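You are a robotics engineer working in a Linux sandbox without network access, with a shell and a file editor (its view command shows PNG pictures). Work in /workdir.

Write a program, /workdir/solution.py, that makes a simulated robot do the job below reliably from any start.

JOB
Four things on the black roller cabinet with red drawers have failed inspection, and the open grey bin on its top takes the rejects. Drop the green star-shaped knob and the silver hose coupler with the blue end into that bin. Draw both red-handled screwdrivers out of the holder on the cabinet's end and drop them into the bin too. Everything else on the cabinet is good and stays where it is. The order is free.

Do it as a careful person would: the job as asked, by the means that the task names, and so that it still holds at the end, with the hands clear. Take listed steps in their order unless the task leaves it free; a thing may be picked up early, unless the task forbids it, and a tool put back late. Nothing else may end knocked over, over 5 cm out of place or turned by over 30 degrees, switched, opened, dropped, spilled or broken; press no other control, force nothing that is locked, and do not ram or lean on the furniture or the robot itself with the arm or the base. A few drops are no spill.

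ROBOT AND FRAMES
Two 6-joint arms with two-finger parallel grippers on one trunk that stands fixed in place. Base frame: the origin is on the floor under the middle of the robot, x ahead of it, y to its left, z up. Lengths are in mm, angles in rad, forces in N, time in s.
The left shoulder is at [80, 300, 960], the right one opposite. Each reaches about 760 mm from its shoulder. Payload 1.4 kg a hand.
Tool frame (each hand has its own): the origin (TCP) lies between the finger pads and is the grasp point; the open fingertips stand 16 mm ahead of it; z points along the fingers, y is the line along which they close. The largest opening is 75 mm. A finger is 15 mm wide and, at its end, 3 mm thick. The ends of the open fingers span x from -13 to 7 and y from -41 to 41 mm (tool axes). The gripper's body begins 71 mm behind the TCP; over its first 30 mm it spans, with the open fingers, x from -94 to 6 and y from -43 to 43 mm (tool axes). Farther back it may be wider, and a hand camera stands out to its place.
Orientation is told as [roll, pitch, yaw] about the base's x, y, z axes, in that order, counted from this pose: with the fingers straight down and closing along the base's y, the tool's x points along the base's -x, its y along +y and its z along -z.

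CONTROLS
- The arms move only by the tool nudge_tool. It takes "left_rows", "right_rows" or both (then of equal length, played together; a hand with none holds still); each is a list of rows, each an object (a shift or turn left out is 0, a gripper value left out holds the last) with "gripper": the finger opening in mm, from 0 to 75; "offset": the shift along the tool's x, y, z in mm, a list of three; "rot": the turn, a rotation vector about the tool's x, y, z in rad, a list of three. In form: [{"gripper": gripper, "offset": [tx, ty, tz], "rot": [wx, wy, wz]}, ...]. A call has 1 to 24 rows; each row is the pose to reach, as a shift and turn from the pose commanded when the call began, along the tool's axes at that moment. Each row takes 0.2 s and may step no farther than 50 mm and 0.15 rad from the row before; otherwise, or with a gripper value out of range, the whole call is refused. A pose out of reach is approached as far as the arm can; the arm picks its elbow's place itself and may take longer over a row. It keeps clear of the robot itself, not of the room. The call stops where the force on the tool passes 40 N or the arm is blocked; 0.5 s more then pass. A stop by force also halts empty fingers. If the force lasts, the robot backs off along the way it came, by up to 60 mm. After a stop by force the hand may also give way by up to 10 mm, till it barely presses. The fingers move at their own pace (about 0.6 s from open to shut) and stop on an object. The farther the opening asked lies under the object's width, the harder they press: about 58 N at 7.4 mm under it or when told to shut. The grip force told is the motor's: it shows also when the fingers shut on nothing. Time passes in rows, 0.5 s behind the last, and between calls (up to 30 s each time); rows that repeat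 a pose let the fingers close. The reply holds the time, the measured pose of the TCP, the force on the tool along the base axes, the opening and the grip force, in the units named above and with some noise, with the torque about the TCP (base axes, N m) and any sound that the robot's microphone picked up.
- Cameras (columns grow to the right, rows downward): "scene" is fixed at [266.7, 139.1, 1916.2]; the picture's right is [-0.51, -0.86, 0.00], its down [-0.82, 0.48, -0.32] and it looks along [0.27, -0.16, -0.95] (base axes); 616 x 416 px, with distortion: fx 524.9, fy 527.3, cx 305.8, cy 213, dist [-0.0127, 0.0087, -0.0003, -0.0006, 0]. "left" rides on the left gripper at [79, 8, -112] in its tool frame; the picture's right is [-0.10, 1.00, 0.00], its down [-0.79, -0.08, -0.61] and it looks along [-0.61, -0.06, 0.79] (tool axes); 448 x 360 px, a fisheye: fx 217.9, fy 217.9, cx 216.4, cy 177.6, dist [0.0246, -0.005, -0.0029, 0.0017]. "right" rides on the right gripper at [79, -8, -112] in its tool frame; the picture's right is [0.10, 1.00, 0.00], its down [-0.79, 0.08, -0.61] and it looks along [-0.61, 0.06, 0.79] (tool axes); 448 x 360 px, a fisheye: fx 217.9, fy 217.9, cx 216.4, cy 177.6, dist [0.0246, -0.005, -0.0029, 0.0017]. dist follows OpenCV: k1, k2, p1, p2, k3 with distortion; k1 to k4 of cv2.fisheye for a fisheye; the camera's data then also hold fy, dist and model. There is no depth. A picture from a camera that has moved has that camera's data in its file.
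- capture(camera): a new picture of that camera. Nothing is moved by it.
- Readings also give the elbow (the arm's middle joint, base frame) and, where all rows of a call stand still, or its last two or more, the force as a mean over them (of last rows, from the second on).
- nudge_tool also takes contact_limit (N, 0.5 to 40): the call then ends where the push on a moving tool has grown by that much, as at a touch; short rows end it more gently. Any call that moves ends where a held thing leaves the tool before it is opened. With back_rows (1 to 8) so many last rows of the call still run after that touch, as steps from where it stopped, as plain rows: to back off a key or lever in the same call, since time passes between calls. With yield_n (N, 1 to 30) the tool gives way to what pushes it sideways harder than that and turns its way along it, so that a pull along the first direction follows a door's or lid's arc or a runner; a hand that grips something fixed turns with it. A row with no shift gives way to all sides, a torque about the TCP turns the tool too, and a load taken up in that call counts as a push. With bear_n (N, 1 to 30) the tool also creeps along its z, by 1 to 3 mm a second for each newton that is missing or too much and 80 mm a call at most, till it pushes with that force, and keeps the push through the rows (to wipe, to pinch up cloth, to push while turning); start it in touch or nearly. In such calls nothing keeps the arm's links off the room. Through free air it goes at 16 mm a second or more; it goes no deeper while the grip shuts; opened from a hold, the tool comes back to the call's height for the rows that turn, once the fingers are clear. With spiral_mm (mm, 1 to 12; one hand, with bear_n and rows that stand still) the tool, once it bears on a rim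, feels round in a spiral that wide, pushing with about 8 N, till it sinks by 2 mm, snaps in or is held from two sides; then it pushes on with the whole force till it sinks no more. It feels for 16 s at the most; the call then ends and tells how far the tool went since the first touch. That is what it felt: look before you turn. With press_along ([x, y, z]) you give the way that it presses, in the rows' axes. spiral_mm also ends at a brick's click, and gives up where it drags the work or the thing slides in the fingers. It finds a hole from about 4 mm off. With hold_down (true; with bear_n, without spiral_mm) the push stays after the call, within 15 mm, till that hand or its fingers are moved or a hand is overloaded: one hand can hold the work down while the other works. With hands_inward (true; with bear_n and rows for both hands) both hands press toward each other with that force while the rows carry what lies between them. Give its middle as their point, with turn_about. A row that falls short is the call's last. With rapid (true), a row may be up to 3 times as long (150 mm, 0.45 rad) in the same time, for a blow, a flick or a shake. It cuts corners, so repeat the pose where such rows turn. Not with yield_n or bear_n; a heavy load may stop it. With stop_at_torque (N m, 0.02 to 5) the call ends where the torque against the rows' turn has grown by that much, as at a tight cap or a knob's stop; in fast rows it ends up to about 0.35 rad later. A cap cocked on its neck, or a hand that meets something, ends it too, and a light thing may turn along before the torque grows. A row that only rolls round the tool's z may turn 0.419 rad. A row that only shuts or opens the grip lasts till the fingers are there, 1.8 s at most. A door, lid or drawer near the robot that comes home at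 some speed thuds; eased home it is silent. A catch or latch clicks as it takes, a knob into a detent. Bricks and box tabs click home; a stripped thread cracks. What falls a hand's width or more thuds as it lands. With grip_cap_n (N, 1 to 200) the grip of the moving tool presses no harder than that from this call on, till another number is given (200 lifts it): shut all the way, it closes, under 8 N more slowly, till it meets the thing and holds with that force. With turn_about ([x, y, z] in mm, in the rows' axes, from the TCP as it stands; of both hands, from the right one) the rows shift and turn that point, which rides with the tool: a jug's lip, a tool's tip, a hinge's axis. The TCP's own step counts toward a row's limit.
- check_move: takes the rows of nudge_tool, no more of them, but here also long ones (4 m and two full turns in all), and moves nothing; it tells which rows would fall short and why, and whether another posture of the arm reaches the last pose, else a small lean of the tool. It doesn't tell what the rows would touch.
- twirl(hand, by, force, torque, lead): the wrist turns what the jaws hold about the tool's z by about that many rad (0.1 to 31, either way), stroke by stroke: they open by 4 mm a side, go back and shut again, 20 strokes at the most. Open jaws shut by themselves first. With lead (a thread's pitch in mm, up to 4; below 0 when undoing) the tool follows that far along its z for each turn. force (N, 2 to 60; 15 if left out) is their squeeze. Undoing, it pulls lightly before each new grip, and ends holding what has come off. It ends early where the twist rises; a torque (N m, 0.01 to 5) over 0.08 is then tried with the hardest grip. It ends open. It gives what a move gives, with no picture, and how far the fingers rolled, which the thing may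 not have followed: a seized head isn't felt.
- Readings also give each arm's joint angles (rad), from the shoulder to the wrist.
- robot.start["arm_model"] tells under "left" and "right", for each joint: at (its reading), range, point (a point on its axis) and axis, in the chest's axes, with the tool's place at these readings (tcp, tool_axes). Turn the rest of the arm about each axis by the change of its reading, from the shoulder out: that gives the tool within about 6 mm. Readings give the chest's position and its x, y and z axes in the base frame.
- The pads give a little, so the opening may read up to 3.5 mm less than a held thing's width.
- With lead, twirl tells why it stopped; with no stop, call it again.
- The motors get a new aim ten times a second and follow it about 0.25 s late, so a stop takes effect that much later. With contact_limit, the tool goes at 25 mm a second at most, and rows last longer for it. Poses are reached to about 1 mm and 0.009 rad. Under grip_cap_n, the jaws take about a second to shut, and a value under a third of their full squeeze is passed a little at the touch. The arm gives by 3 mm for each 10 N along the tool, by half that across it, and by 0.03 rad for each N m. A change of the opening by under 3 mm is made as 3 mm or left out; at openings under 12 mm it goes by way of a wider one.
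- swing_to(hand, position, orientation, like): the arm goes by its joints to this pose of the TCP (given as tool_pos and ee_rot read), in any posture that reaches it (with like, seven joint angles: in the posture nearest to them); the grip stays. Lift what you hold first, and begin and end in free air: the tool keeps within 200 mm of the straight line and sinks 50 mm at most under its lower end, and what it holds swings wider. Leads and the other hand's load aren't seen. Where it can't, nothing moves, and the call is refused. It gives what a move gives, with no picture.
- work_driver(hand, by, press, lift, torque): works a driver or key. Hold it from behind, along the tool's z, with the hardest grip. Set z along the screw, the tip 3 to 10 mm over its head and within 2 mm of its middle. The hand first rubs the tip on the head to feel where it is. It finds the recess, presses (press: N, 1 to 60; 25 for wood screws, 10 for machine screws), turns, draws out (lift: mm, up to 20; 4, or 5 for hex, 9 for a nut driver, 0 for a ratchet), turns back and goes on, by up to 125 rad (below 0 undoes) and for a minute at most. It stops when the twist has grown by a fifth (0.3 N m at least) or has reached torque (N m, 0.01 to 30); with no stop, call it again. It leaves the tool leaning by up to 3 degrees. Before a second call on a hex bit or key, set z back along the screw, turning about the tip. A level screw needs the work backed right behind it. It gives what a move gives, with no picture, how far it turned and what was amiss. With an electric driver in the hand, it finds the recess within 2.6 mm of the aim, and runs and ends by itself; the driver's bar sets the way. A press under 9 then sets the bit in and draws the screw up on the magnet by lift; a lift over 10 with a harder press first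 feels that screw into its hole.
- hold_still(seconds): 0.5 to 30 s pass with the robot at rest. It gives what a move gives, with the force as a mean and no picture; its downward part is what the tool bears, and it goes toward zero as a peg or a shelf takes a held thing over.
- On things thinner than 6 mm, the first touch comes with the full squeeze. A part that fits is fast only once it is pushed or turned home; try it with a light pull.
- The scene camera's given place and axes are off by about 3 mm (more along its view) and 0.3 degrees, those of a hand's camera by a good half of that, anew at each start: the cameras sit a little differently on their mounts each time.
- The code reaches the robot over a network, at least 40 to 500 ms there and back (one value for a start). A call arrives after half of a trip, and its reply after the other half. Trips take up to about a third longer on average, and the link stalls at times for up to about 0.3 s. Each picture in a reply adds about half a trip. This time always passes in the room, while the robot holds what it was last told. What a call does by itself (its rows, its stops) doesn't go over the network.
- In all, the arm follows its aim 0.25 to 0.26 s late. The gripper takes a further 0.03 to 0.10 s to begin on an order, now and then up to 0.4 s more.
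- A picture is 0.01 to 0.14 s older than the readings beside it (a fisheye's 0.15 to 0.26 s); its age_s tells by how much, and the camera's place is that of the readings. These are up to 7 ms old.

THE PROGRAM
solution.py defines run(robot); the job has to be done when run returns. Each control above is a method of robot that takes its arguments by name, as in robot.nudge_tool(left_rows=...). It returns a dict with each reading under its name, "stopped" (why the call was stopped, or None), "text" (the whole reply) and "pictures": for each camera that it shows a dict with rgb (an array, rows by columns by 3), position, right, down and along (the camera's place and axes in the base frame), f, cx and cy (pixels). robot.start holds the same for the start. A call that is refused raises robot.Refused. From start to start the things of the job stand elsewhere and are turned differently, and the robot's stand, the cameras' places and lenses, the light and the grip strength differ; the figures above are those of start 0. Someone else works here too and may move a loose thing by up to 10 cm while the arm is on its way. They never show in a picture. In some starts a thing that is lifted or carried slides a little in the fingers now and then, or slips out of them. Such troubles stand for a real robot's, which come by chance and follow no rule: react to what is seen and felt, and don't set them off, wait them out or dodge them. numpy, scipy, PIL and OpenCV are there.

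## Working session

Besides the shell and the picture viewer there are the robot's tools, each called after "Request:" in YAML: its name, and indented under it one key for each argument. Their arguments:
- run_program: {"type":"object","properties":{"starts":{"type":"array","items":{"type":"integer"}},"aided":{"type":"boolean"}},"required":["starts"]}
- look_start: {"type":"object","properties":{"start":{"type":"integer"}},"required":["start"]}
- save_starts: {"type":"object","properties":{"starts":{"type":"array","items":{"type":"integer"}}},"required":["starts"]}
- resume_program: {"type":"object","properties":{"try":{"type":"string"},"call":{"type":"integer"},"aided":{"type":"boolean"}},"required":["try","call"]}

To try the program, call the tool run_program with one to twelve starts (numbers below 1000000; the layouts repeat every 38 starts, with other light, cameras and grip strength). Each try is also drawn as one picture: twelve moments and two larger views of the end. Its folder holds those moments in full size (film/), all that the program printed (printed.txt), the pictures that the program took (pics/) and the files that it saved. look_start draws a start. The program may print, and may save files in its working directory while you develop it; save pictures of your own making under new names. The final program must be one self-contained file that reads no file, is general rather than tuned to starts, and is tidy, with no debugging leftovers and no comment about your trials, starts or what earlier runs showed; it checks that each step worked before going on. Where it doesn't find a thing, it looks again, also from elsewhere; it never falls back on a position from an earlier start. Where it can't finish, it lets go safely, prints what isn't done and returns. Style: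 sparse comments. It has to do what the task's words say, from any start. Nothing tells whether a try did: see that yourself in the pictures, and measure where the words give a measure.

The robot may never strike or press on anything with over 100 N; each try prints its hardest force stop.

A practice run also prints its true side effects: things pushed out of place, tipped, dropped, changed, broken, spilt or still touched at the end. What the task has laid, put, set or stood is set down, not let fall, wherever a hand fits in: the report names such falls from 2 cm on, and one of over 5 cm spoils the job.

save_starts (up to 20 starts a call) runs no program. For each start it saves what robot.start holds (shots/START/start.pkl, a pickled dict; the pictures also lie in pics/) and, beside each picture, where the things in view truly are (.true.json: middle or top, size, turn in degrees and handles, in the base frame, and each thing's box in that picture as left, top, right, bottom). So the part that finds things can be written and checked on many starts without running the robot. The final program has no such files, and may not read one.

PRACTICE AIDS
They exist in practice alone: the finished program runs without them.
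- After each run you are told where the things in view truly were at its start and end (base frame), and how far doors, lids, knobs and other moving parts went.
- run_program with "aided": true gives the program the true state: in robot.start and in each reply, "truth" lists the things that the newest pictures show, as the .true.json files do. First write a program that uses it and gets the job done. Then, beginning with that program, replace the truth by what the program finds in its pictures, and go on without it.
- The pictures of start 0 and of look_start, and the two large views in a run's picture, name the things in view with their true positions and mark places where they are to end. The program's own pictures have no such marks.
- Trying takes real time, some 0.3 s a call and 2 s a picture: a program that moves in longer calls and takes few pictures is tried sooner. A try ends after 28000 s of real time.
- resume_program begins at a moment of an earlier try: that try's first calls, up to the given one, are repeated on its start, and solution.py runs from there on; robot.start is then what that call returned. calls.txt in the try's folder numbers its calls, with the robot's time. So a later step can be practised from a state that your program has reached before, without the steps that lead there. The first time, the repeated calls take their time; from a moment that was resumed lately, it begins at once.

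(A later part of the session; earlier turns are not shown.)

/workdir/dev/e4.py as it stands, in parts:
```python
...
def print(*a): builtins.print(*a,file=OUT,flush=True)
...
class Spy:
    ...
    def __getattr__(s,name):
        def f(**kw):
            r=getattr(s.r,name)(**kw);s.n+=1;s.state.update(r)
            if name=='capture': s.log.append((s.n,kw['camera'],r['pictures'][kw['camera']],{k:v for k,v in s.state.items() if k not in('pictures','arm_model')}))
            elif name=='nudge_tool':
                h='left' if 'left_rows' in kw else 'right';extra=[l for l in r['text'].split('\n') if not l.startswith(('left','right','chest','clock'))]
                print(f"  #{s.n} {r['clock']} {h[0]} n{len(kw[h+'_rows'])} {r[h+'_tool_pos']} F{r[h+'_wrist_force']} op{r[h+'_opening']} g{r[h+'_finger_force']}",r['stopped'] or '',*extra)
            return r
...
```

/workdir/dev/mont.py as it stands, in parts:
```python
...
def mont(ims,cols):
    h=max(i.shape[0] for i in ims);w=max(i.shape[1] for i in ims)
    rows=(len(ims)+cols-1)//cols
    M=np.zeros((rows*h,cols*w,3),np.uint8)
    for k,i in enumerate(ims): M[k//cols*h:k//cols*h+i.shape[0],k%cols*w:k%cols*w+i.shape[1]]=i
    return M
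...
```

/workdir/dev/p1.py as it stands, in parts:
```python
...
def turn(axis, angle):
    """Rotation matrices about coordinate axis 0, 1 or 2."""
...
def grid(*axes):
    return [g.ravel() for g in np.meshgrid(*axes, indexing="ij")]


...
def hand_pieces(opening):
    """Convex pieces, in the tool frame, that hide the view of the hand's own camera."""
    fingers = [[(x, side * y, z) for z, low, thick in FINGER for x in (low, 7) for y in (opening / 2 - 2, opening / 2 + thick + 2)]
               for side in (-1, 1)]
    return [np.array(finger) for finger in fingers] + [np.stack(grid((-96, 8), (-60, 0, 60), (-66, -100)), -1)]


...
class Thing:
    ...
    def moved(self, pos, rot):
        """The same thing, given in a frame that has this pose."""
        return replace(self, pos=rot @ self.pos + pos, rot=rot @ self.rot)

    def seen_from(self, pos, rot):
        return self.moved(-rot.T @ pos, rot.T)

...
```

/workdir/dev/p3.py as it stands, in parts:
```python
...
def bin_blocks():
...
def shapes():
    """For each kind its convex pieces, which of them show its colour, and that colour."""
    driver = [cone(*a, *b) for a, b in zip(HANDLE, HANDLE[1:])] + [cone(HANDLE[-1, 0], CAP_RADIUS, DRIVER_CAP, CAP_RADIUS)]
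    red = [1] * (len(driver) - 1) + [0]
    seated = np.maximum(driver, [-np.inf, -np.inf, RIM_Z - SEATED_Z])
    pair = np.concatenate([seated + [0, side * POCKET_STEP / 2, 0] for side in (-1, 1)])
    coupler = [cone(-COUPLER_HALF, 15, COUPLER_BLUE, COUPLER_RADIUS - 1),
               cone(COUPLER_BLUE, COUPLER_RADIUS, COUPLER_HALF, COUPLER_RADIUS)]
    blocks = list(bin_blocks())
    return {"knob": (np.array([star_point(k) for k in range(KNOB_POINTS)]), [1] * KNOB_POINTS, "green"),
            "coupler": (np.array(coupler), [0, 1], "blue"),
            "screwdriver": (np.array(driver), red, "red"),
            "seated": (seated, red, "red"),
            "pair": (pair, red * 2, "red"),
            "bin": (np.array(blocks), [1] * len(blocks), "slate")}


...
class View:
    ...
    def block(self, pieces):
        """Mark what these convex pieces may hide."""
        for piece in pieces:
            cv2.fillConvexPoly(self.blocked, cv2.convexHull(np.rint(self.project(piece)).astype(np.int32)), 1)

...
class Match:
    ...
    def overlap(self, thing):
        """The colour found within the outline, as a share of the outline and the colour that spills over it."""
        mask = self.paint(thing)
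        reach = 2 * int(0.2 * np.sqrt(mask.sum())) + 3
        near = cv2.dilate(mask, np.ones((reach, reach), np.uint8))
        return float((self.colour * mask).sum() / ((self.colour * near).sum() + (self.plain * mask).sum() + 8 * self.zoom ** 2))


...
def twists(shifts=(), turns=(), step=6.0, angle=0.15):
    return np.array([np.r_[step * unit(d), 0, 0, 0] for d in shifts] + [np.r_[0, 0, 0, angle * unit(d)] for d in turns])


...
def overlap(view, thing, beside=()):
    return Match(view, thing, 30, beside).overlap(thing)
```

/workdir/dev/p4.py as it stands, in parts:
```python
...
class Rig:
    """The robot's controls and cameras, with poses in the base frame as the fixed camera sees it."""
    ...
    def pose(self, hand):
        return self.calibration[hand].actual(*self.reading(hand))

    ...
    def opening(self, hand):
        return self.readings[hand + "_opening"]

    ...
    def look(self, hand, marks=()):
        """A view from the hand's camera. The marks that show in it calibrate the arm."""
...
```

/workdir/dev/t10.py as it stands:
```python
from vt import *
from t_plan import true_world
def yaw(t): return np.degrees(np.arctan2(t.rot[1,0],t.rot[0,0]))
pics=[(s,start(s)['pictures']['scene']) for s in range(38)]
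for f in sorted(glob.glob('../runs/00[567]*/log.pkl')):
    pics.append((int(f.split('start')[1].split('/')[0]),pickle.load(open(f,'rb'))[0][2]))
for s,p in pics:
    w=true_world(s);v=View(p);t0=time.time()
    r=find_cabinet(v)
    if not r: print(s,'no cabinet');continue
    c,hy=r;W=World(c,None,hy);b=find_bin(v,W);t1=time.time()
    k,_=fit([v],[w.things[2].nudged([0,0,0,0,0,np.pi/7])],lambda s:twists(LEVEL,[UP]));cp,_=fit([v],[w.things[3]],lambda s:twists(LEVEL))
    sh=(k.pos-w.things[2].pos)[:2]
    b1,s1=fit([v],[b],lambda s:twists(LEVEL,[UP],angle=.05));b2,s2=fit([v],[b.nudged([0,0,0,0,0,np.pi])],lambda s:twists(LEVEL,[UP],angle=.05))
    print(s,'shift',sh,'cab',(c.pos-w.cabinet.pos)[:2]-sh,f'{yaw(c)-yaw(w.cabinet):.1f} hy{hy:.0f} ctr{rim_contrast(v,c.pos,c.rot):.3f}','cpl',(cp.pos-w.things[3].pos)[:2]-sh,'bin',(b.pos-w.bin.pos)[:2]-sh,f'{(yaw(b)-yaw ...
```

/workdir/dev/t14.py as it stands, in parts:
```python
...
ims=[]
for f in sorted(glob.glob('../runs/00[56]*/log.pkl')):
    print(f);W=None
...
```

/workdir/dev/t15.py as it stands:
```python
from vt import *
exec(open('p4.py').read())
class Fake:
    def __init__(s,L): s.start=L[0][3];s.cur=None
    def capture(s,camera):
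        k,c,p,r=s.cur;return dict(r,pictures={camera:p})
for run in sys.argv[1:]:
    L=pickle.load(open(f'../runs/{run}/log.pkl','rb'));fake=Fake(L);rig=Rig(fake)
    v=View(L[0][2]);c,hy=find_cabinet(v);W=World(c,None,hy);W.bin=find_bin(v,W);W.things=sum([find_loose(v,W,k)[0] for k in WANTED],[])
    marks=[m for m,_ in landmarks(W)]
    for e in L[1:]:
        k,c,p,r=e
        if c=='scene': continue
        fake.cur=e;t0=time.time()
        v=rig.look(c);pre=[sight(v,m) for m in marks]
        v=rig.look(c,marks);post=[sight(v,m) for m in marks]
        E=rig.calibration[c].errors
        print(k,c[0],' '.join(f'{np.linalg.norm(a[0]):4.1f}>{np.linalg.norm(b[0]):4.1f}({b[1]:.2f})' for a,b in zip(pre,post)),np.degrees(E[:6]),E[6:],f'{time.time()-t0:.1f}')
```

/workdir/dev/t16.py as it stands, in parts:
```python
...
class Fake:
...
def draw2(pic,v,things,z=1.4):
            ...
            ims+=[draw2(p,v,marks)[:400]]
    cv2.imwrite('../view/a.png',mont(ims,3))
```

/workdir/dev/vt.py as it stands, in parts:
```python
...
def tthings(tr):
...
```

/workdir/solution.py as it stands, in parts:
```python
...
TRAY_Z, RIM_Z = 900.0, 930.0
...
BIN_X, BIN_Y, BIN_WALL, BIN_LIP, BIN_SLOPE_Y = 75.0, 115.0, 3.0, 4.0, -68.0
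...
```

View /workdir/view/a.png

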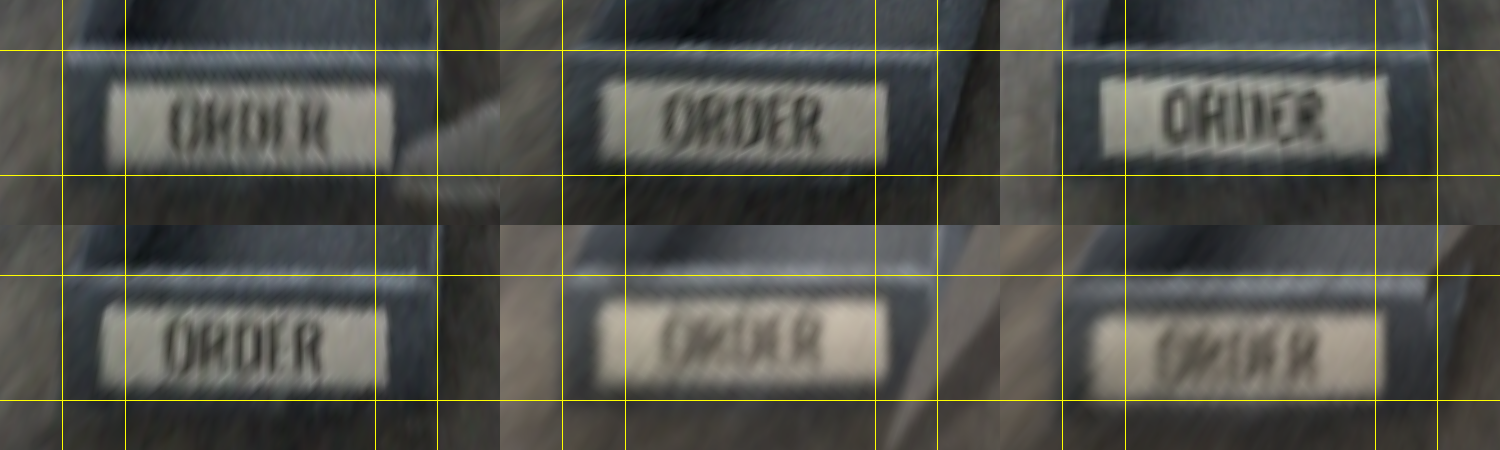

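```bash
cd /workdir/dev && python3 - <<'EOF'
s=open('p3.py').read()
s=s.replace('''    blocks = list(bin_blocks())
''','''    blocks = list(bin_blocks())
    label = [np.stack(grid((x, x + 40), (-BIN_Y - 1, -BIN_Y), (z, z + 21)), -1) for x in (-60, -20, 20) for z in TRAY_Z + np.r_[0, 21]]
''').replace('''"bin": (np.array(blocks), [1] * len(blocks), "slate")}''','''"bin": (np.array(blocks + label), [1] * len(blocks) + [0] * len(label), "slate")}''')
open('p3.py','w').write(s)
EOF
sed -i 's/E\[6:\]/E[6:9]/' t15.py; python3 t10.py | tail -42 | cut -c1-150; python3 t15.py 007_start21 | tail -26 | cut -c1-130
```

```text
5 shift [2.5 4.1] cab [-2.2 -0.4] 0.2 hy112 ctr0.548 cpl [ 0.5 -1.7] bin [ 1.2 -0.6] -0.2 o0.94 m417 0.4s
6 shift [5.5 2.5] cab [-1.5  0. ] 0.1 hy110 ctr0.636 cpl [-1.4 -0.9] bin [0.3 0.9] -0.4 o0.96 m375 0.8s
7 shift [ 0.1 -0.2] cab [-0.4  0.5] -0.3 hy110 ctr0.606 cpl [-1.7  0.5] bin [-0.4 -0.1] -0.7 o0.94 m483 0.4s
8 shift [10.6  0.5] cab [-0.5 -0.5] -0.3 hy109 ctr0.482 cpl [-3.3  0.6] bin [-1.8 -0.9] -0.3 o0.93 m260 1.1s
9 shift [-1.2  0.6] cab [-1.5  1.8] 0.2 hy109 ctr0.675 cpl [-0.7 -1.1] bin [-1.3 -1.1] -0.0 o0.91 m131 0.4s
10 shift [-1.5  4.2] cab [-0.8 -0.3] 0.1 hy112 ctr0.567 cpl [0.5 0.4] bin [2.  1.7] -0.0 o0.95 m479 0.4s
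11 shift [-6.8 -1.6] cab [-0.1 -2.7] -0.1 hy113 ctr0.580 cpl [1.7 0.6] bin [0.7 1.1] -0.8 o0.93 m344 0.5s
12 shift [-2.   5.7] cab [-3.  -2.1] -0.3 hy112 ctr0.601 cpl [-0.7 -1.8] bin [-0.5 -1.2] -0.4 o0.95 m471 0.5s
13 shift [ 2.3 -1.8] cab [1.5 0.3] -0.1 hy109 ctr0.438 cpl [-0.3 -1.1] bin [ 1.1 -0.4] 0.3 o0.95 m370 0.8s
14 shift [-4.9  2.6] cab [-2.2  3.8] -0.2 hy107 ctr0.591 cpl [-1.8 -0.6] bin [ 0.6 -2.3] -1.2 o0.91 m397 0.4s
15 shift [0.3 1.5] cab [ 1.3 -2.5] 0.1 hy110 ctr0.570 cpl [ 0.5 -1.3] bin [ 2.  -1.1] -0.2 o0.94 m386 0.4s
16 shift [ 1.4 -2.9] cab [-1.9 -2.5] -0.1 hy116 ctr0.566 cpl [0.  1.8] bin [2.7 2.7] -0.2 o0.92 m307 0.5s
17 shift [1.4 4.7] cab [2.6 2.3] -0.3 hy108 ctr0.570 cpl [0.7 2.2] bin [-1.2 -0. ] -1.0 o0.90 m192 0.8s
18 shift [-1.7  1.2] cab [ 1.1 -4.4] 0.0 hy109 ctr0.584 cpl [-1.1 -0.8] bin [-1.3 -0.6] 0.2 o0.97 m344 0.4s
19 shift [1.2 2.3] cab [2.2 1.7] -0.4 hy108 ctr0.669 cpl [0.5 0.5] bin [ 0.9 -1.4] -0.3 o0.91 m394 0.4s
20 shift [ 1.  -3.5] cab [-0.5 -1. ] -0.0 hy112 ctr0.560 cpl [-1.4  1.8] bin [-1.   0.6] -0.5 o0.95 m423 0.7s
21 shift [3.2 5.7] cab [ 0.2 -0.3] -0.1 hy110 ctr0.619 cpl [-0.2 -0.7] bin [ 1.1 -3.3] 0.2 o0.94 m353 0.5s
22 shift [6.7 3.3] cab [-0.9  0.6] -0.1 hy111 ctr0.532 cpl [ 0.  -0.6] bin [1.4 2.8] -0.1 o0.92 m368 0.7s
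23 shift [-7.3  1.6] cab [1.  0.8] -0.0 hy110 ctr0.598 cpl [ 1.7 -0.4] bin [ 3.3 -0.9] -0.4 o0.93 m351 0.4s
24 shift [3.7 9.5] cab [-3.2 -0.4] 0.0 hy111 ctr0.567 cpl [-1.  -0.4] bin [-0.9 -0.1] 0.0 o0.96 m443 0.5s
25 shift [ 5.1 -6. ] cab [0.7 3.5] 0.1 hy108 ctr0.486 cpl [-1.   0.6] bin [1.5 1.8] 0.6 o0.94 m255 0.5s
26 shift [-2.5  7.5] cab [-2.3 -5.2] -0.0 hy114 ctr0.587 cpl [-1.2 -1.6] bin [-0.8 -0.4] -0.2 o0.95 m531 0.5s
27 shift [-0.8 -3.8] cab [-2.   0.3] -0.2 hy110 ctr0.523 cpl [-1.3  1.3] bin [ 0.4 -0.4] -0.2 o0.93 m195 0.4s
28 shift [-0.8  2.3] cab [-0.2  2. ] -0.3 hy109 ctr0.588 cpl [-1.4 -0.1] bin [0.7 0.3] -0.4 o0.95 m231 0.4s
29 shift [ 4.2 -2. ] cab [-1.4 -0.3] -0.0 hy110 ctr0.589 cpl [-2.   1.5] bin [-3.  0.] 0.2 o0.96 m252 0.4s
30 shift [3.7 4.4] cab [0.5 2.1] -0.0 hy108 ctr0.546 cpl [0.3 1.2] bin [3.2 2.6] -0.7 o0.94 m645 0.5s
31 shift [-0.1  4.7] cab [ 1.9 -1.8] -0.0 hy108 ctr0.638 cpl [ 1.1 -1.7] bin [ 0.3 -1.7] -0.3 o0.95 m149 0.4s
32 shift [ 7.6 -1. ] cab [0.9 0.4] -0.2 hy109 ctr0.532 cpl [-0.9 -2.3] bin [-0.3 -2.8] 0.1 o0.94 m259 0.4s
33 shift [-5.3  1.4] cab [4.7 2.1] -0.8 hy108 ctr0.554 cpl [0.1 1.9] bin [-0.2 -0.7] -0.8 o0.93 m176 0.4s
34 shift [ 4.  -1.8] cab [-0.7 -0.5] -0.5 hy111 ctr0.543 cpl [-3.  -0.4] bin [-0.8 -1. ] -0.9 o0.94 m473 0.4s
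35 shift [-2.5 -0.5] cab [-0.1 -2. ] -0.0 hy111 ctr0.569 cpl [-0.5  1.6] bin [-0.7  0.7] -0.2 o0.95 m194 0.4s
36 shift [1.4 1.6] cab [0.6 2.6] 0.1 hy109 ctr0.555 cpl [0.8 2. ] bin [1.2 1.8] 0.3 o0.82 m328 0.4s
37 shift [-0.7 -0.6] cab [0.3 2.7] -0.5 hy109 ctr0.580 cpl [0.6 0.5] bin [ 0.1 -1.5] 0.1 o0.93 m282 0.4s
0 shift [ 0.4 -0.8] cab [0.4 1.4] -0.0 hy109 ctr0.590 cpl [0.4 0.9] bin [1.7 0.1] -0.2 o0.95 m505 0.5s
16 shift [ 1.4 -3. ] cab [-2.5 -2.4] -0.1 hy116 ctr0.575 cpl [-0.   1.8] bin [0.8 2.2] -0.2 o0.93 m353 0.4s
21 shift [3.5 5.7] cab [-0.1 -0.1] -0.1 hy109 ctr0.613 cpl [-0.5 -0.8] bin [ 0.6 -3.2] 0.2 o0.95 m405 0.4s
27 shift [-1.2 -3.5] cab [-1.6 -0.3] -0.1 hy110 ctr0.521 cpl [-1.  1.] bin [ 0.9 -0.5] -0.5 o0.93 m192 0.4s
4 shift [7.  1.9] cab [-1.3 -0.4] -0.0 hy109 ctr0.653 cpl [-0.3 -0.8] bin [ 1.1 -0.6] -0.1 o0.93 m248 0.4s
5 shift [2.5 4.2] cab [-2.  -0.2] 0.1 hy112 ctr0.547 cpl [ 0.6 -1.6] bin [ 1.3 -1. ] 0.3 o0.94 m463 0.4s
9 shift [-1.   0.7] cab [-1.7  1.7] 0.2 hy110 ctr0.669 cpl [-0.9 -1.3] bin [-0.8 -0.7] -0.5 o0.91 m120 0.4s
21 shift [3.5 5.7] cab [-0.  -0.1] -0.1 hy109 ctr0.613 cpl [-0.5 -0.8] bin [ 0.9 -3.1] 0.2 o0.95 m400 0.4s
27 shift [-1.1 -3.5] cab [-1.7 -0.4] -0.1 hy110 ctr0.521 cpl [-1.1  0.9] bin [ 1.  -0.9] -0.5 o0.93 m187 0.4s
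32 l  4.8> 5.1(0.09)  0.5> 0.5(0.88)  4.5> 1.8(0.79)  1.1> 0.9(0.80) [-0.3  0.8  0.9  0.1 -1.   2. ] [ 1.2 -1.1 -0.5] 0.2
34 l 11.5> 3.0(0.75)  6.9> 0.7(0.88) 10.6> 1.9(0.81)  4.0> 0.7(0.79) [0.3 0.  0.5 0.9 0.5 2.3] [ 6.2 -1.1 -0.2] 0.2
36 l  3.6> 3.3(0.77)  3.4> 3.2(0.88)  4.1> 3.7(0.78)  1.2> 1.0(0.78) [0.3 0.  0.5 0.9 0.5 2.2] [ 6.1 -1.2 -0.3] 0.2
38 l  2.8> 2.3(0.72)  1.0> 1.2(0.87)  1.1> 2.9(0.81)  0.7> 0.9(0.78) [ 0.3 -0.   0.5  0.8  0.4  2.3] [ 5.7 -1.  -0.6] 0.2
41 l  0.0> 0.0(0.00) 11.3> 2.4(0.89) 14.8> 5.2(0.81)  8.2> 1.4(0.79) [ 0.3  0.1  0.4  0.8 -0.2  2.5] [ 5.6 -0.  -0.6] 0.2
44 l  1.8> 1.7(0.43)  2.1> 2.1(0.89)  4.4> 1.0(0.81)  1.5> 1.5(0.77) [ 0.3  0.1  0.4  0.9 -0.2  2.5] [ 5.7 -0.1 -0.6] 0.2
46 l  3.6> 3.1(0.84)  0.8> 0.0(0.88)  2.4> 3.3(0.82)  1.8> 1.5(0.83) [ 0.3  0.1  0.5  0.7 -0.3  2.6] [ 5.1 -0.4 -0.5] 0.2
48 l  0.0> 0.0(0.00)  3.8> 3.7(0.90)  6.9> 6.5(0.82)  1.8> 1.5(0.81) [ 0.2 -0.   0.6  0.6 -0.2  2.4] [ 6.2  0.6 -0. ] 0.2
51 l  0.0> 0.0(0.00)  1.4> 0.6(0.89)  3.7> 3.3(0.82)  2.6> 0.6(0.78) [ 0.1  0.1  0.5  0.8 -0.3  2.3] [ 6.3  0.8 -0.2] 0.2
54 l  0.0> 0.0(0.00)  2.5> 2.3(0.89)  4.2> 8.3(0.78)  0.6> 0.8(0.79) [ 0.1  0.   0.5  0.9 -0.3  2.3] [ 6.6  0.8 -0.4] 0.2
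56 l  0.0> 0.0(0.00)  2.1> 1.7(0.90)  6.8> 6.9(0.83)  0.8> 0.4(0.80) [ 0.1  0.1  0.4  0.9 -0.3  2.3] [ 6.5  0.5 -0.5] 0.2
58 l  3.4> 3.5(0.73)  0.8> 0.7(0.89)  1.4> 0.6(0.81)  0.3> 0.3(0.76) [ 0.1 -0.   0.5  0.8 -0.3  2.4] [ 6.5  1.1 -0.7] 0.2
60 l  0.0> 0.0(0.00)  3.0> 2.8(0.90)  4.4> 5.7(0.84)  0.6> 0.1(0.81) [ 0.1 -0.   0.5  0.9 -0.3  2.4] [ 6.6  0.9 -0.8] 0.2
64 r 13.4> 7.6(0.89) 18.1> 0.8(0.87)  8.5>10.2(0.85) 19.3> 1.3(0.75) [-0.1  0.3 -0.2 -1.7  0.   1.2] [ 2.4  2.  -0.2] 0.2
66 r  9.2> 7.3(0.90)  3.5> 1.5(0.87) 13.1>10.1(0.85)  1.3> 1.1(0.76) [-0.   0.3  0.  -1.9  0.1  1.6] [ 1.4  2.1 -0.2] 0.2
68 r 12.0>12.0(0.00)  2.5> 0.1(0.88)  2.8> 1.9(0.90)  2.8> 1.2(0.83) [ 0.2 -0.   0.1 -1.9  0.5  1.8] [0.7 2.5 0.1] 0.2
70 r  8.9> 4.3(0.87)  4.7> 2.1(0.87)  5.2> 3.5(0.84)  2.0> 0.9(0.79) [ 0.1  0.2  0.4 -2.6  0.3  2.4] [-2.7  2.4 -0.6] 0.2
72 r  2.7> 1.7(0.93)  4.1> 3.3(0.86)  6.8> 6.6(0.87)  2.7> 0.8(0.79) [ 0.2  0.2  0.  -2.3  0.4  3. ] [-3.1  2.2 -1. ] 0.2
74 r  1.8> 2.0(0.89)  2.0> 1.6(0.86)  6.7> 6.6(0.87)  2.6> 1.9(0.75) [ 0.2  0.2  0.  -2.4  0.4  2.8] [-3.2  2.2 -1.2] 0.2
76 r  2.5> 2.3(0.86)  3.1> 2.5(0.87)  2.6> 2.6(0.85)  1.9> 1.5(0.80) [ 0.2  0.1  0.1 -2.6  0.5  2.9] [-4.3  2.8 -1.5] 0.2
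79 r  9.0> 2.8(0.88)  6.8> 1.4(0.89)  0.0> 0.0(0.00)  8.2> 1.4(0.84) [-0.1  0.2  0.  -2.4  0.1  2.8] [-6.3  5.8 -1. ] 0.1
81 r  1.1> 0.7(0.89)  1.1> 1.3(0.86)  0.0> 0.0(0.00)  2.1> 1.6(0.77) [-0.2  0.2  0.  -2.3  0.1  2.6] [-6.8  6.6 -1. ] 0.1
83 r  3.0> 2.2(0.88)  2.0> 1.8(0.89)  0.0> 0.0(0.00)  2.7> 0.9(0.84) [-0.3  0.3 -0.1 -2.3  0.   2.5] [-8.1  7.2 -0.9] 0.1
86 r  1.4> 1.3(0.93)  1.4> 1.4(0.89)  3.3> 3.9(0.79)  1.9> 1.4(0.79) [-0.3  0.3 -0.1 -2.3  0.   2.5] [-8.3  7.2 -1. ] 0.2
89 r  1.4> 1.5(0.86)  2.9> 2.6(0.89)  0.0> 0.0(0.00)  6.0> 6.3(0.84) [-0.3  0.3 -0.1 -2.3  0.1  2.5] [-8.3  7.4 -0.8] 0.1
92 r  1.3> 1.6(0.93)  1.6> 1.6(0.90)  3.9> 4.3(0.79)  1.5> 1.3(0.80) [-0.3  0.3 -0.1 -2.3  0.1  2.4] [-8.3  7.6 -0.9] 0.2
```

```bash
cd /workdir/dev && cat > t20.py <<'EOF'
from t16 import *
ims=[]
for f in sorted(glob.glob('../runs/00[56]*/log.pkl')):
    L=pickle.load(open(f,'rb'));fake=Fake(L);rig=Rig(fake);print(f[8:20])
    held=None;prev=None
    for e in L:
        k,c,p,r=e
        if c=='scene': continue
        fake.cur=e;v=rig.look(c);pos,rot=rig.pose(c);g=r[c+'_finger_force'];op=r[c+'_opening']
        T=tthings(r['truth'])
        if g>20 and op>20:
            if held is None:
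                t=min(T,key=lambda t:np.linalg.norm(t.pos-pos));held=t.seen_from(pos,rot)
                if t.kind=='knob': held=replace(held,rot=held.rot@turn(2,np.pi/7))
                held=replace(held,pos=held.pos*[1,0,1]);first=k;hand=c
            th=held.moved(pos,rot);out=[]
            for mode in (0,1):
                if mode: v.block([np.concatenate(hand_pieces(op)[:2])@rot.T+pos])
                ft,_=fit([v],[th],lambda _:twists([rot[:,0],rot[:,2]],[rot[:,1]],5,.1));h2=ft.seen_from(pos,rot)
                ang=np.degrees(Rotation.from_matrix(h2.rot@held.rot.T).as_rotvec()[1])
                out.append(f'd{(h2.pos-held.pos)[[0,2]]} a{ang:5.1f} o{overlap(v,th):.2f}>{overlap(v,ft):.2f}')
                if not mode and k>first+1 and k<first+5: ims.append(cv2.resize(draw2(p,v,[ft],1)[40:300,110:340],None,fx=1.2,fy=1.2))
            print(' ',k,held.kind[:2],held.axis,*out)
        elif held is not None and c==hand: held=None
cv2.imwrite('../view/a.png',mont(ims,7))
EOF
python3 t20.py | head -80
```

```text
005_start0/l
  23 sc [-0.9  0.  -0.4] d[ 6.8 24.4] a-47.3 o0.38>0.67 d[-23.1  23.1] a -5.5 o0.46>0.69
  26 sc [-0.9  0.  -0.4] d[ 9.4 22.9] a-37.2 o0.40>0.62 d[ 5.9 65.5] a-37.0 o0.51>0.72
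  29 sc [-0.9  0.  -0.4] d[-8.2 23.4] a-16.4 o0.47>0.57 d[ 2.1 71.6] a-39.3 o0.43>0.65
  34 sc [-0.9  0.  -0.4] d[-67.9  59.2] a-22.4 o0.31>0.66 d[-84.5  86. ] a  8.2 o0.14>0.66
  51 sc [-0.8  0.  -0.6] d[ 0.9 13.9] a-24.6 o0.62>0.82 d[-6.5 25.7] a-18.1 o0.58>0.78
  54 sc [-0.8  0.  -0.6] d[ 1.9 12.7] a-17.1 o0.66>0.83 d[-4.8 16.5] a -9.9 o0.65>0.79
  57 sc [-0.8  0.  -0.6] d[ 0.7 10. ] a-13.9 o0.54>0.60 d[-3.8 57.7] a-15.5 o0.52>0.66
  62 sc [-0.8  0.  -0.6] d[-2.3 14.8] a-11.4 o0.54>0.61 d[16.9 30.5] a-34.0 o0.54>0.65
  103 co [-0.6 -0.  -0.8] d[-8.3  5.1] a  8.8 o0.62>0.89 d[-0. -0.] a  0.0 o0.00>0.00
  106 co [-0.6 -0.  -0.8] d[-11.6   8.9] a  7.1 o0.65>0.92 d[0. 0.] a  0.0 o0.00>0.00
  109 co [-0.6 -0.  -0.8] d[-15.9  13.6] a  6.3 o0.65>0.92 d[0. 0.] a -0.0 o0.00>0.00
  114 co [-0.6 -0.  -0.8] d[-16.   13.2] a  6.4 o0.61>0.88 d[ 0. -0.] a -0.0 o0.00>0.00
  132 kn [-0.4 -0.  -0.9] d[-23.9  21.2] a 24.3 o0.45>0.81 d[-10.  -5.] a 11.5 o0.00>0.00
  135 kn [-0.4 -0.  -0.9] d[-10.6  33.9] a 31.0 o0.47>0.70 d[-0.9  1.7] a  5.8 o0.57>0.61
  138 kn [-0.4 -0.  -0.9] d[-16.   25.3] a -3.1 o0.70>0.82 d[-2.2  1.2] a  4.6 o0.54>0.64
  143 kn [-0.4 -0.  -0.9] d[-418.6  190.1] a138.8 o0.00>0.00 d[-10.  -5.] a 11.5 o0.00>0.00
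006_start16/
  22 sc [-0.9 -0.  -0.4] d[11.4 11.6] a-44.1 o0.50>0.75 d[-18.9  13.3] a  5.7 o0.61>0.81
  25 sc [-0.9 -0.  -0.4] d[ 6.8 20.9] a-28.0 o0.56>0.75 d[-5.5 10.4] a -8.5 o0.69>0.80
  28 sc [-0.9 -0.  -0.4] d[-5.2  5.8] a -8.2 o0.81>0.87 d[11.3  6.2] a-32.7 o0.74>0.86
  33 sc [-0.9 -0.  -0.4] d[-8.1  7.1] a  1.2 o0.83>0.89 d[12.1  6.5] a-33.2 o0.77>0.87
  47 sc [-1.  -0.  -0.2] d[-11.4  42.4] a 46.7 o0.41>0.71 d[-22.4  11.9] a  8.1 o0.49>0.78
  50 sc [-1.  -0.  -0.2] d[16.  18.3] a-48.5 o0.52>0.74 d[-9.  18.6] a -2.1 o0.66>0.83
  53 sc [-1.  -0.  -0.2] d[-9.9 19.9] a  2.8 o0.71>0.84 d[-8.8 10.4] a -4.3 o0.67>0.80
  58 sc [-1.  -0.  -0.2] d[-9.4 20.6] a  5.4 o0.72>0.85 d[-9.2 15.5] a -1.2 o0.68>0.81
  75 co [-0.4 -0.  -0.9] d[-7.2 20.1] a 22.9 o0.50>0.92 d[0. 0.] a -0.0 o0.00>0.00
  78 co [-0.4 -0.  -0.9] d[-2.4 15.9] a 26.1 o0.50>0.90 d[-0.  0.] a  0.0 o0.00>0.00
  81 co [-0.4 -0.  -0.9] d[-11.   24.9] a 21.8 o0.48>0.89 d[-0. -0.] a  0.0 o0.00>0.00
  86 co [-0.4 -0.  -0.9] d[-10.9  25.5] a 23.0 o0.45>0.88 d[0. 0.] a -0.0 o0.00>0.00
  103 kn [-0.4 -0.  -0.9] d[-17.6  21.9] a 34.0 o0.47>0.87 d[-10.  -5.] a 11.5 o0.00>0.00
  106 kn [-0.4 -0.  -0.9] d[ 3.7 12.9] a 30.7 o0.46>0.70 d[ 6.6 -9.9] a -1.6 o0.74>0.82
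  109 kn [-0.4 -0.  -0.9] d[0.5 3.4] a 10.2 o0.79>0.88 d[ 1.6 -1.3] a  3.5 o0.81>0.82
  114 kn [-0.4 -0.  -0.9] d[-418.6  190.1] a138.8 o0.00>0.00 d[-10.  -5.] a 11.5 o0.00>0.00
006_start21/
  19 sc [-0.9 -0.  -0.4] d[ 7.6 28.5] a-37.3 o0.47>0.76 d[-11.9  17.2] a -5.0 o0.60>0.79
  22 sc [-0.9 -0.  -0.4] d[14.9 23.2] a-28.2 o0.59>0.77 d[-1.5  6.9] a -0.5 o0.81>0.84
  25 sc [-0.9 -0.  -0.4] d[ 9.7 -0.7] a-17.7 o0.75>0.81 d[ 8.9 -9.3] a-17.9 o0.78>0.80
  30 sc [-0.9 -0.  -0.4] d[10.6 -2.7] a-20.3 o0.78>0.84 d[ 8.6 -5.1] a-17.7 o0.82>0.84
  44 sc [-1.  -0.  -0.2] d[14.  31.7] a-58.9 o0.41>0.79 d[-15.9  15.6] a  3.5 o0.56>0.83
  47 sc [-1.  -0.  -0.2] d[11.4 44.2] a-38.4 o0.49>0.77 d[ 4.7 17.8] a-27.3 o0.68>0.80
  50 sc [-1.  -0.  -0.2] d[ 0.9 15.3] a-16.6 o0.68>0.77 d[24.6 25.4] a-49.0 o0.66>0.78
  55 sc [-1.  -0.  -0.2] d[ 15.3 -19.5] a 49.5 o0.57>0.74 d[  4.5 -47. ] a 23.9 o0.52>0.72
  75 kn [-0.6  0.  -0.8] d[-3.7  3. ] a  5.8 o0.67>0.74 d[-0.2  4.7] a 22.2 o0.62>0.85
  104 kn [-0.5 -0.  -0.9] d[-2.3  4.7] a 29.3 o0.51>0.65 d[ 5.  -7.4] a 31.5 o0.39>0.75
  107 kn [-0.5 -0.  -0.9] d[3.3 7.9] a 26.6 o0.54>0.70 d[  4.1 -12.4] a -3.6 o0.78>0.85
  110 kn [-0.5 -0.  -0.9] d[-1.5 12.5] a 22.8 o0.57>0.72 d[  3.8 -12.6] a -2.0 o0.74>0.82
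  115 kn [-0.5 -0.  -0.9] d[4.3 2.8] a 24.3 o0.56>0.70 d[  5.2 -14.5] a -3.2 o0.73>0.80
  129 co [-0.8  0.  -0.6] d[-8.4 21.9] a  4.0 o0.46>0.86 d[ 0. -0.] a -0.0 o0.00>0.00
  132 co [-0.8  0.  -0.6] d[-3.4 14.3] a -0.7 o0.42>0.90 d[ 0. -0.] a -0.0 o0.00>0.00
  135 co [-0.8  0.  -0.6] d[-2.3 13. ] a -2.3 o0.42>0.89 d[-0. -0.] a  0.0 o0.00>0.00
  140 co [-0.8  0.  -0.6] d[3.1 8.2] a  5.0 o0.41>0.90 d[0. 0.] a -0.0 o0.00>0.00
006_start27/
  19 sc [-0.9  0.  -0.5] d[-8.2 35.2] a-33.0 o0.52>0.75 d[-25.3   5.2] a 19.9 o0.57>0.90
  22 sc [-0.9  0.  -0.5] d[ 6.  12.2] a-34.2 o0.58>0.76 d[-15.9  -6. ] a 10.5 o0.65>0.89
  26 sc [-0.9  0.  -0.5] d[-18.5   9.2] a 24.2 o0.70>0.83 d[-16.4  -1.8] a 11.5 o0.58>0.79
  31 sc [-0.9  0.  -0.5] d[-17.9   8.1] a 23.0 o0.68>0.80 d[-15.9  -2.7] a  9.5 o0.59>0.81
  49 sc [-0.7 -0.  -0.7] d[-7.1  4.9] a -6.4 o0.78>0.84 d[-20.  -16.4] a 15.0 o0.64>0.89
  52 sc [-0.7 -0.  -0.7] d[-2.   0.1] a-15.1 o0.81>0.91 d[-14.  -13.2] a  5.5 o0.71>0.92
  55 sc [-0.7 -0.  -0.7] d[-6.4 17.7] a  7.3 o0.59>0.64 d[-20.6   8.1] a 16.1 o0.54>0.74
  60 sc [-0.7 -0.  -0.7] d[-10.6  26.1] a-20.7 o0.45>0.67 d[-19.4  17. ] a -3.3 o0.42>0.69
  77 co [-0.6  0.  -0.8] d[-5.3  2.3] a  6.7 o0.69>0.93 d[0. 0.] a  0.0 o0.00>0.00
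  95 co [-0.6  0.  -0.8] d[-86.3  88.4] a 60.6 o0.12>0.40 d[0. 0.] a  0.0 o0.00>0.00
  98 co [-0.6  0.  -0.8] d[-52.8 -16.5] a 93.2 o0.01>0.00 d[0. 0.] a  0.0 o0.00>0.00
  101 co [-0.6  0.  -0.8] d[-64.3 -10.8] a 88.7 o0.02>0.00 d[0. 0.] a  0.0 o0.00>0.00
  106 co [-0.6  0.  -0.8] d[ -9.4 -39.3] a 43.5 o0.00>0.00 d[ 0. -0.] a  0.0 o0.00>0.00
  123 kn [-0.3 -0.  -0.9] d[-21.5  15. ] a 23.4 o0.48>0.78 d[-13.3   0. ] a 15.3 o0.00>0.00
  126 kn [-0.3 -0.  -0.9] d[-10.3   8.2] a  7.2 o0.65>0.80 d[-7.4  2.6] a  7.2 o0.31>0.86
  129 kn [-0.3 -0.  -0.9] d[-12.3   9.3] a  5.5 o0.69>0.91 d[-12.6   7.6] a  1.8 o0.21>0.85
  134 kn [-0.3 -0.  -0.9] d[-441.3  214. ] a 79.5 o0.00>0.00 d[-13.3   0. ] a 15.3 o0.00>0.00
006_start4/l
  19 sc [-0.9 -0.  -0.3] d[-25.4  32. ] a 45.1 o0.40>0.66 d[-32.5   7.6] a 14.9 o0.33>0.71
  22 sc [-0.9 -0.  -0.3] d[-21.2  22.5] a 28.8 o0.52>0.73 d[-21.9  12.3] a 18.2 o0.48>0.77
  25 sc [-0.9 -0.  -0.3] d[-19.4   2.1] a 13.5 o0.73>0.94 d[-19.6   3.8] a 15.4 o0.61>0.94
  30 sc [-0.9 -0.  -0.3] d[-19.6   2.4] a  9.7 o0.73>0.94 d[-20.3   6.4] a 15.0 o0.61>0.93
  45 sc [-0.7 -0.  -0.7] d[ 16.2 -14. ] a-23.8 o0.78>0.86 d[ 16.4 -16.9] a-24.2 o0.80>0.90
  48 sc [-0.7 -0.  -0.7] d[12.7 -9.9] a-14.9 o0.83>0.86 d[  6.9 -20.9] a -6.5 o0.89>0.93
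  51 sc [-0.7 -0.  -0.7] d[ 7.3 -7.6] a -6.1 o0.92>0.93 d[13.7 -7.5] a-16.4 o0.89>0.92
  56 sc [-0.7 -0.  -0.7] d[  9.9 -12.3] a-11.2 o0.89>0.90 d[11.4 -9.3] a-14.0 o0.84>0.87
  71 co [-0.3  0.  -1. ] d[-11.4  32.9] a 30.3 o0.42>0.92 d[0. 0.] a -0.0 o0.00>0.00Exception ignored on flushing sys.stdout:
BrokenPipeError: [Errno 32] Broken pipe
```

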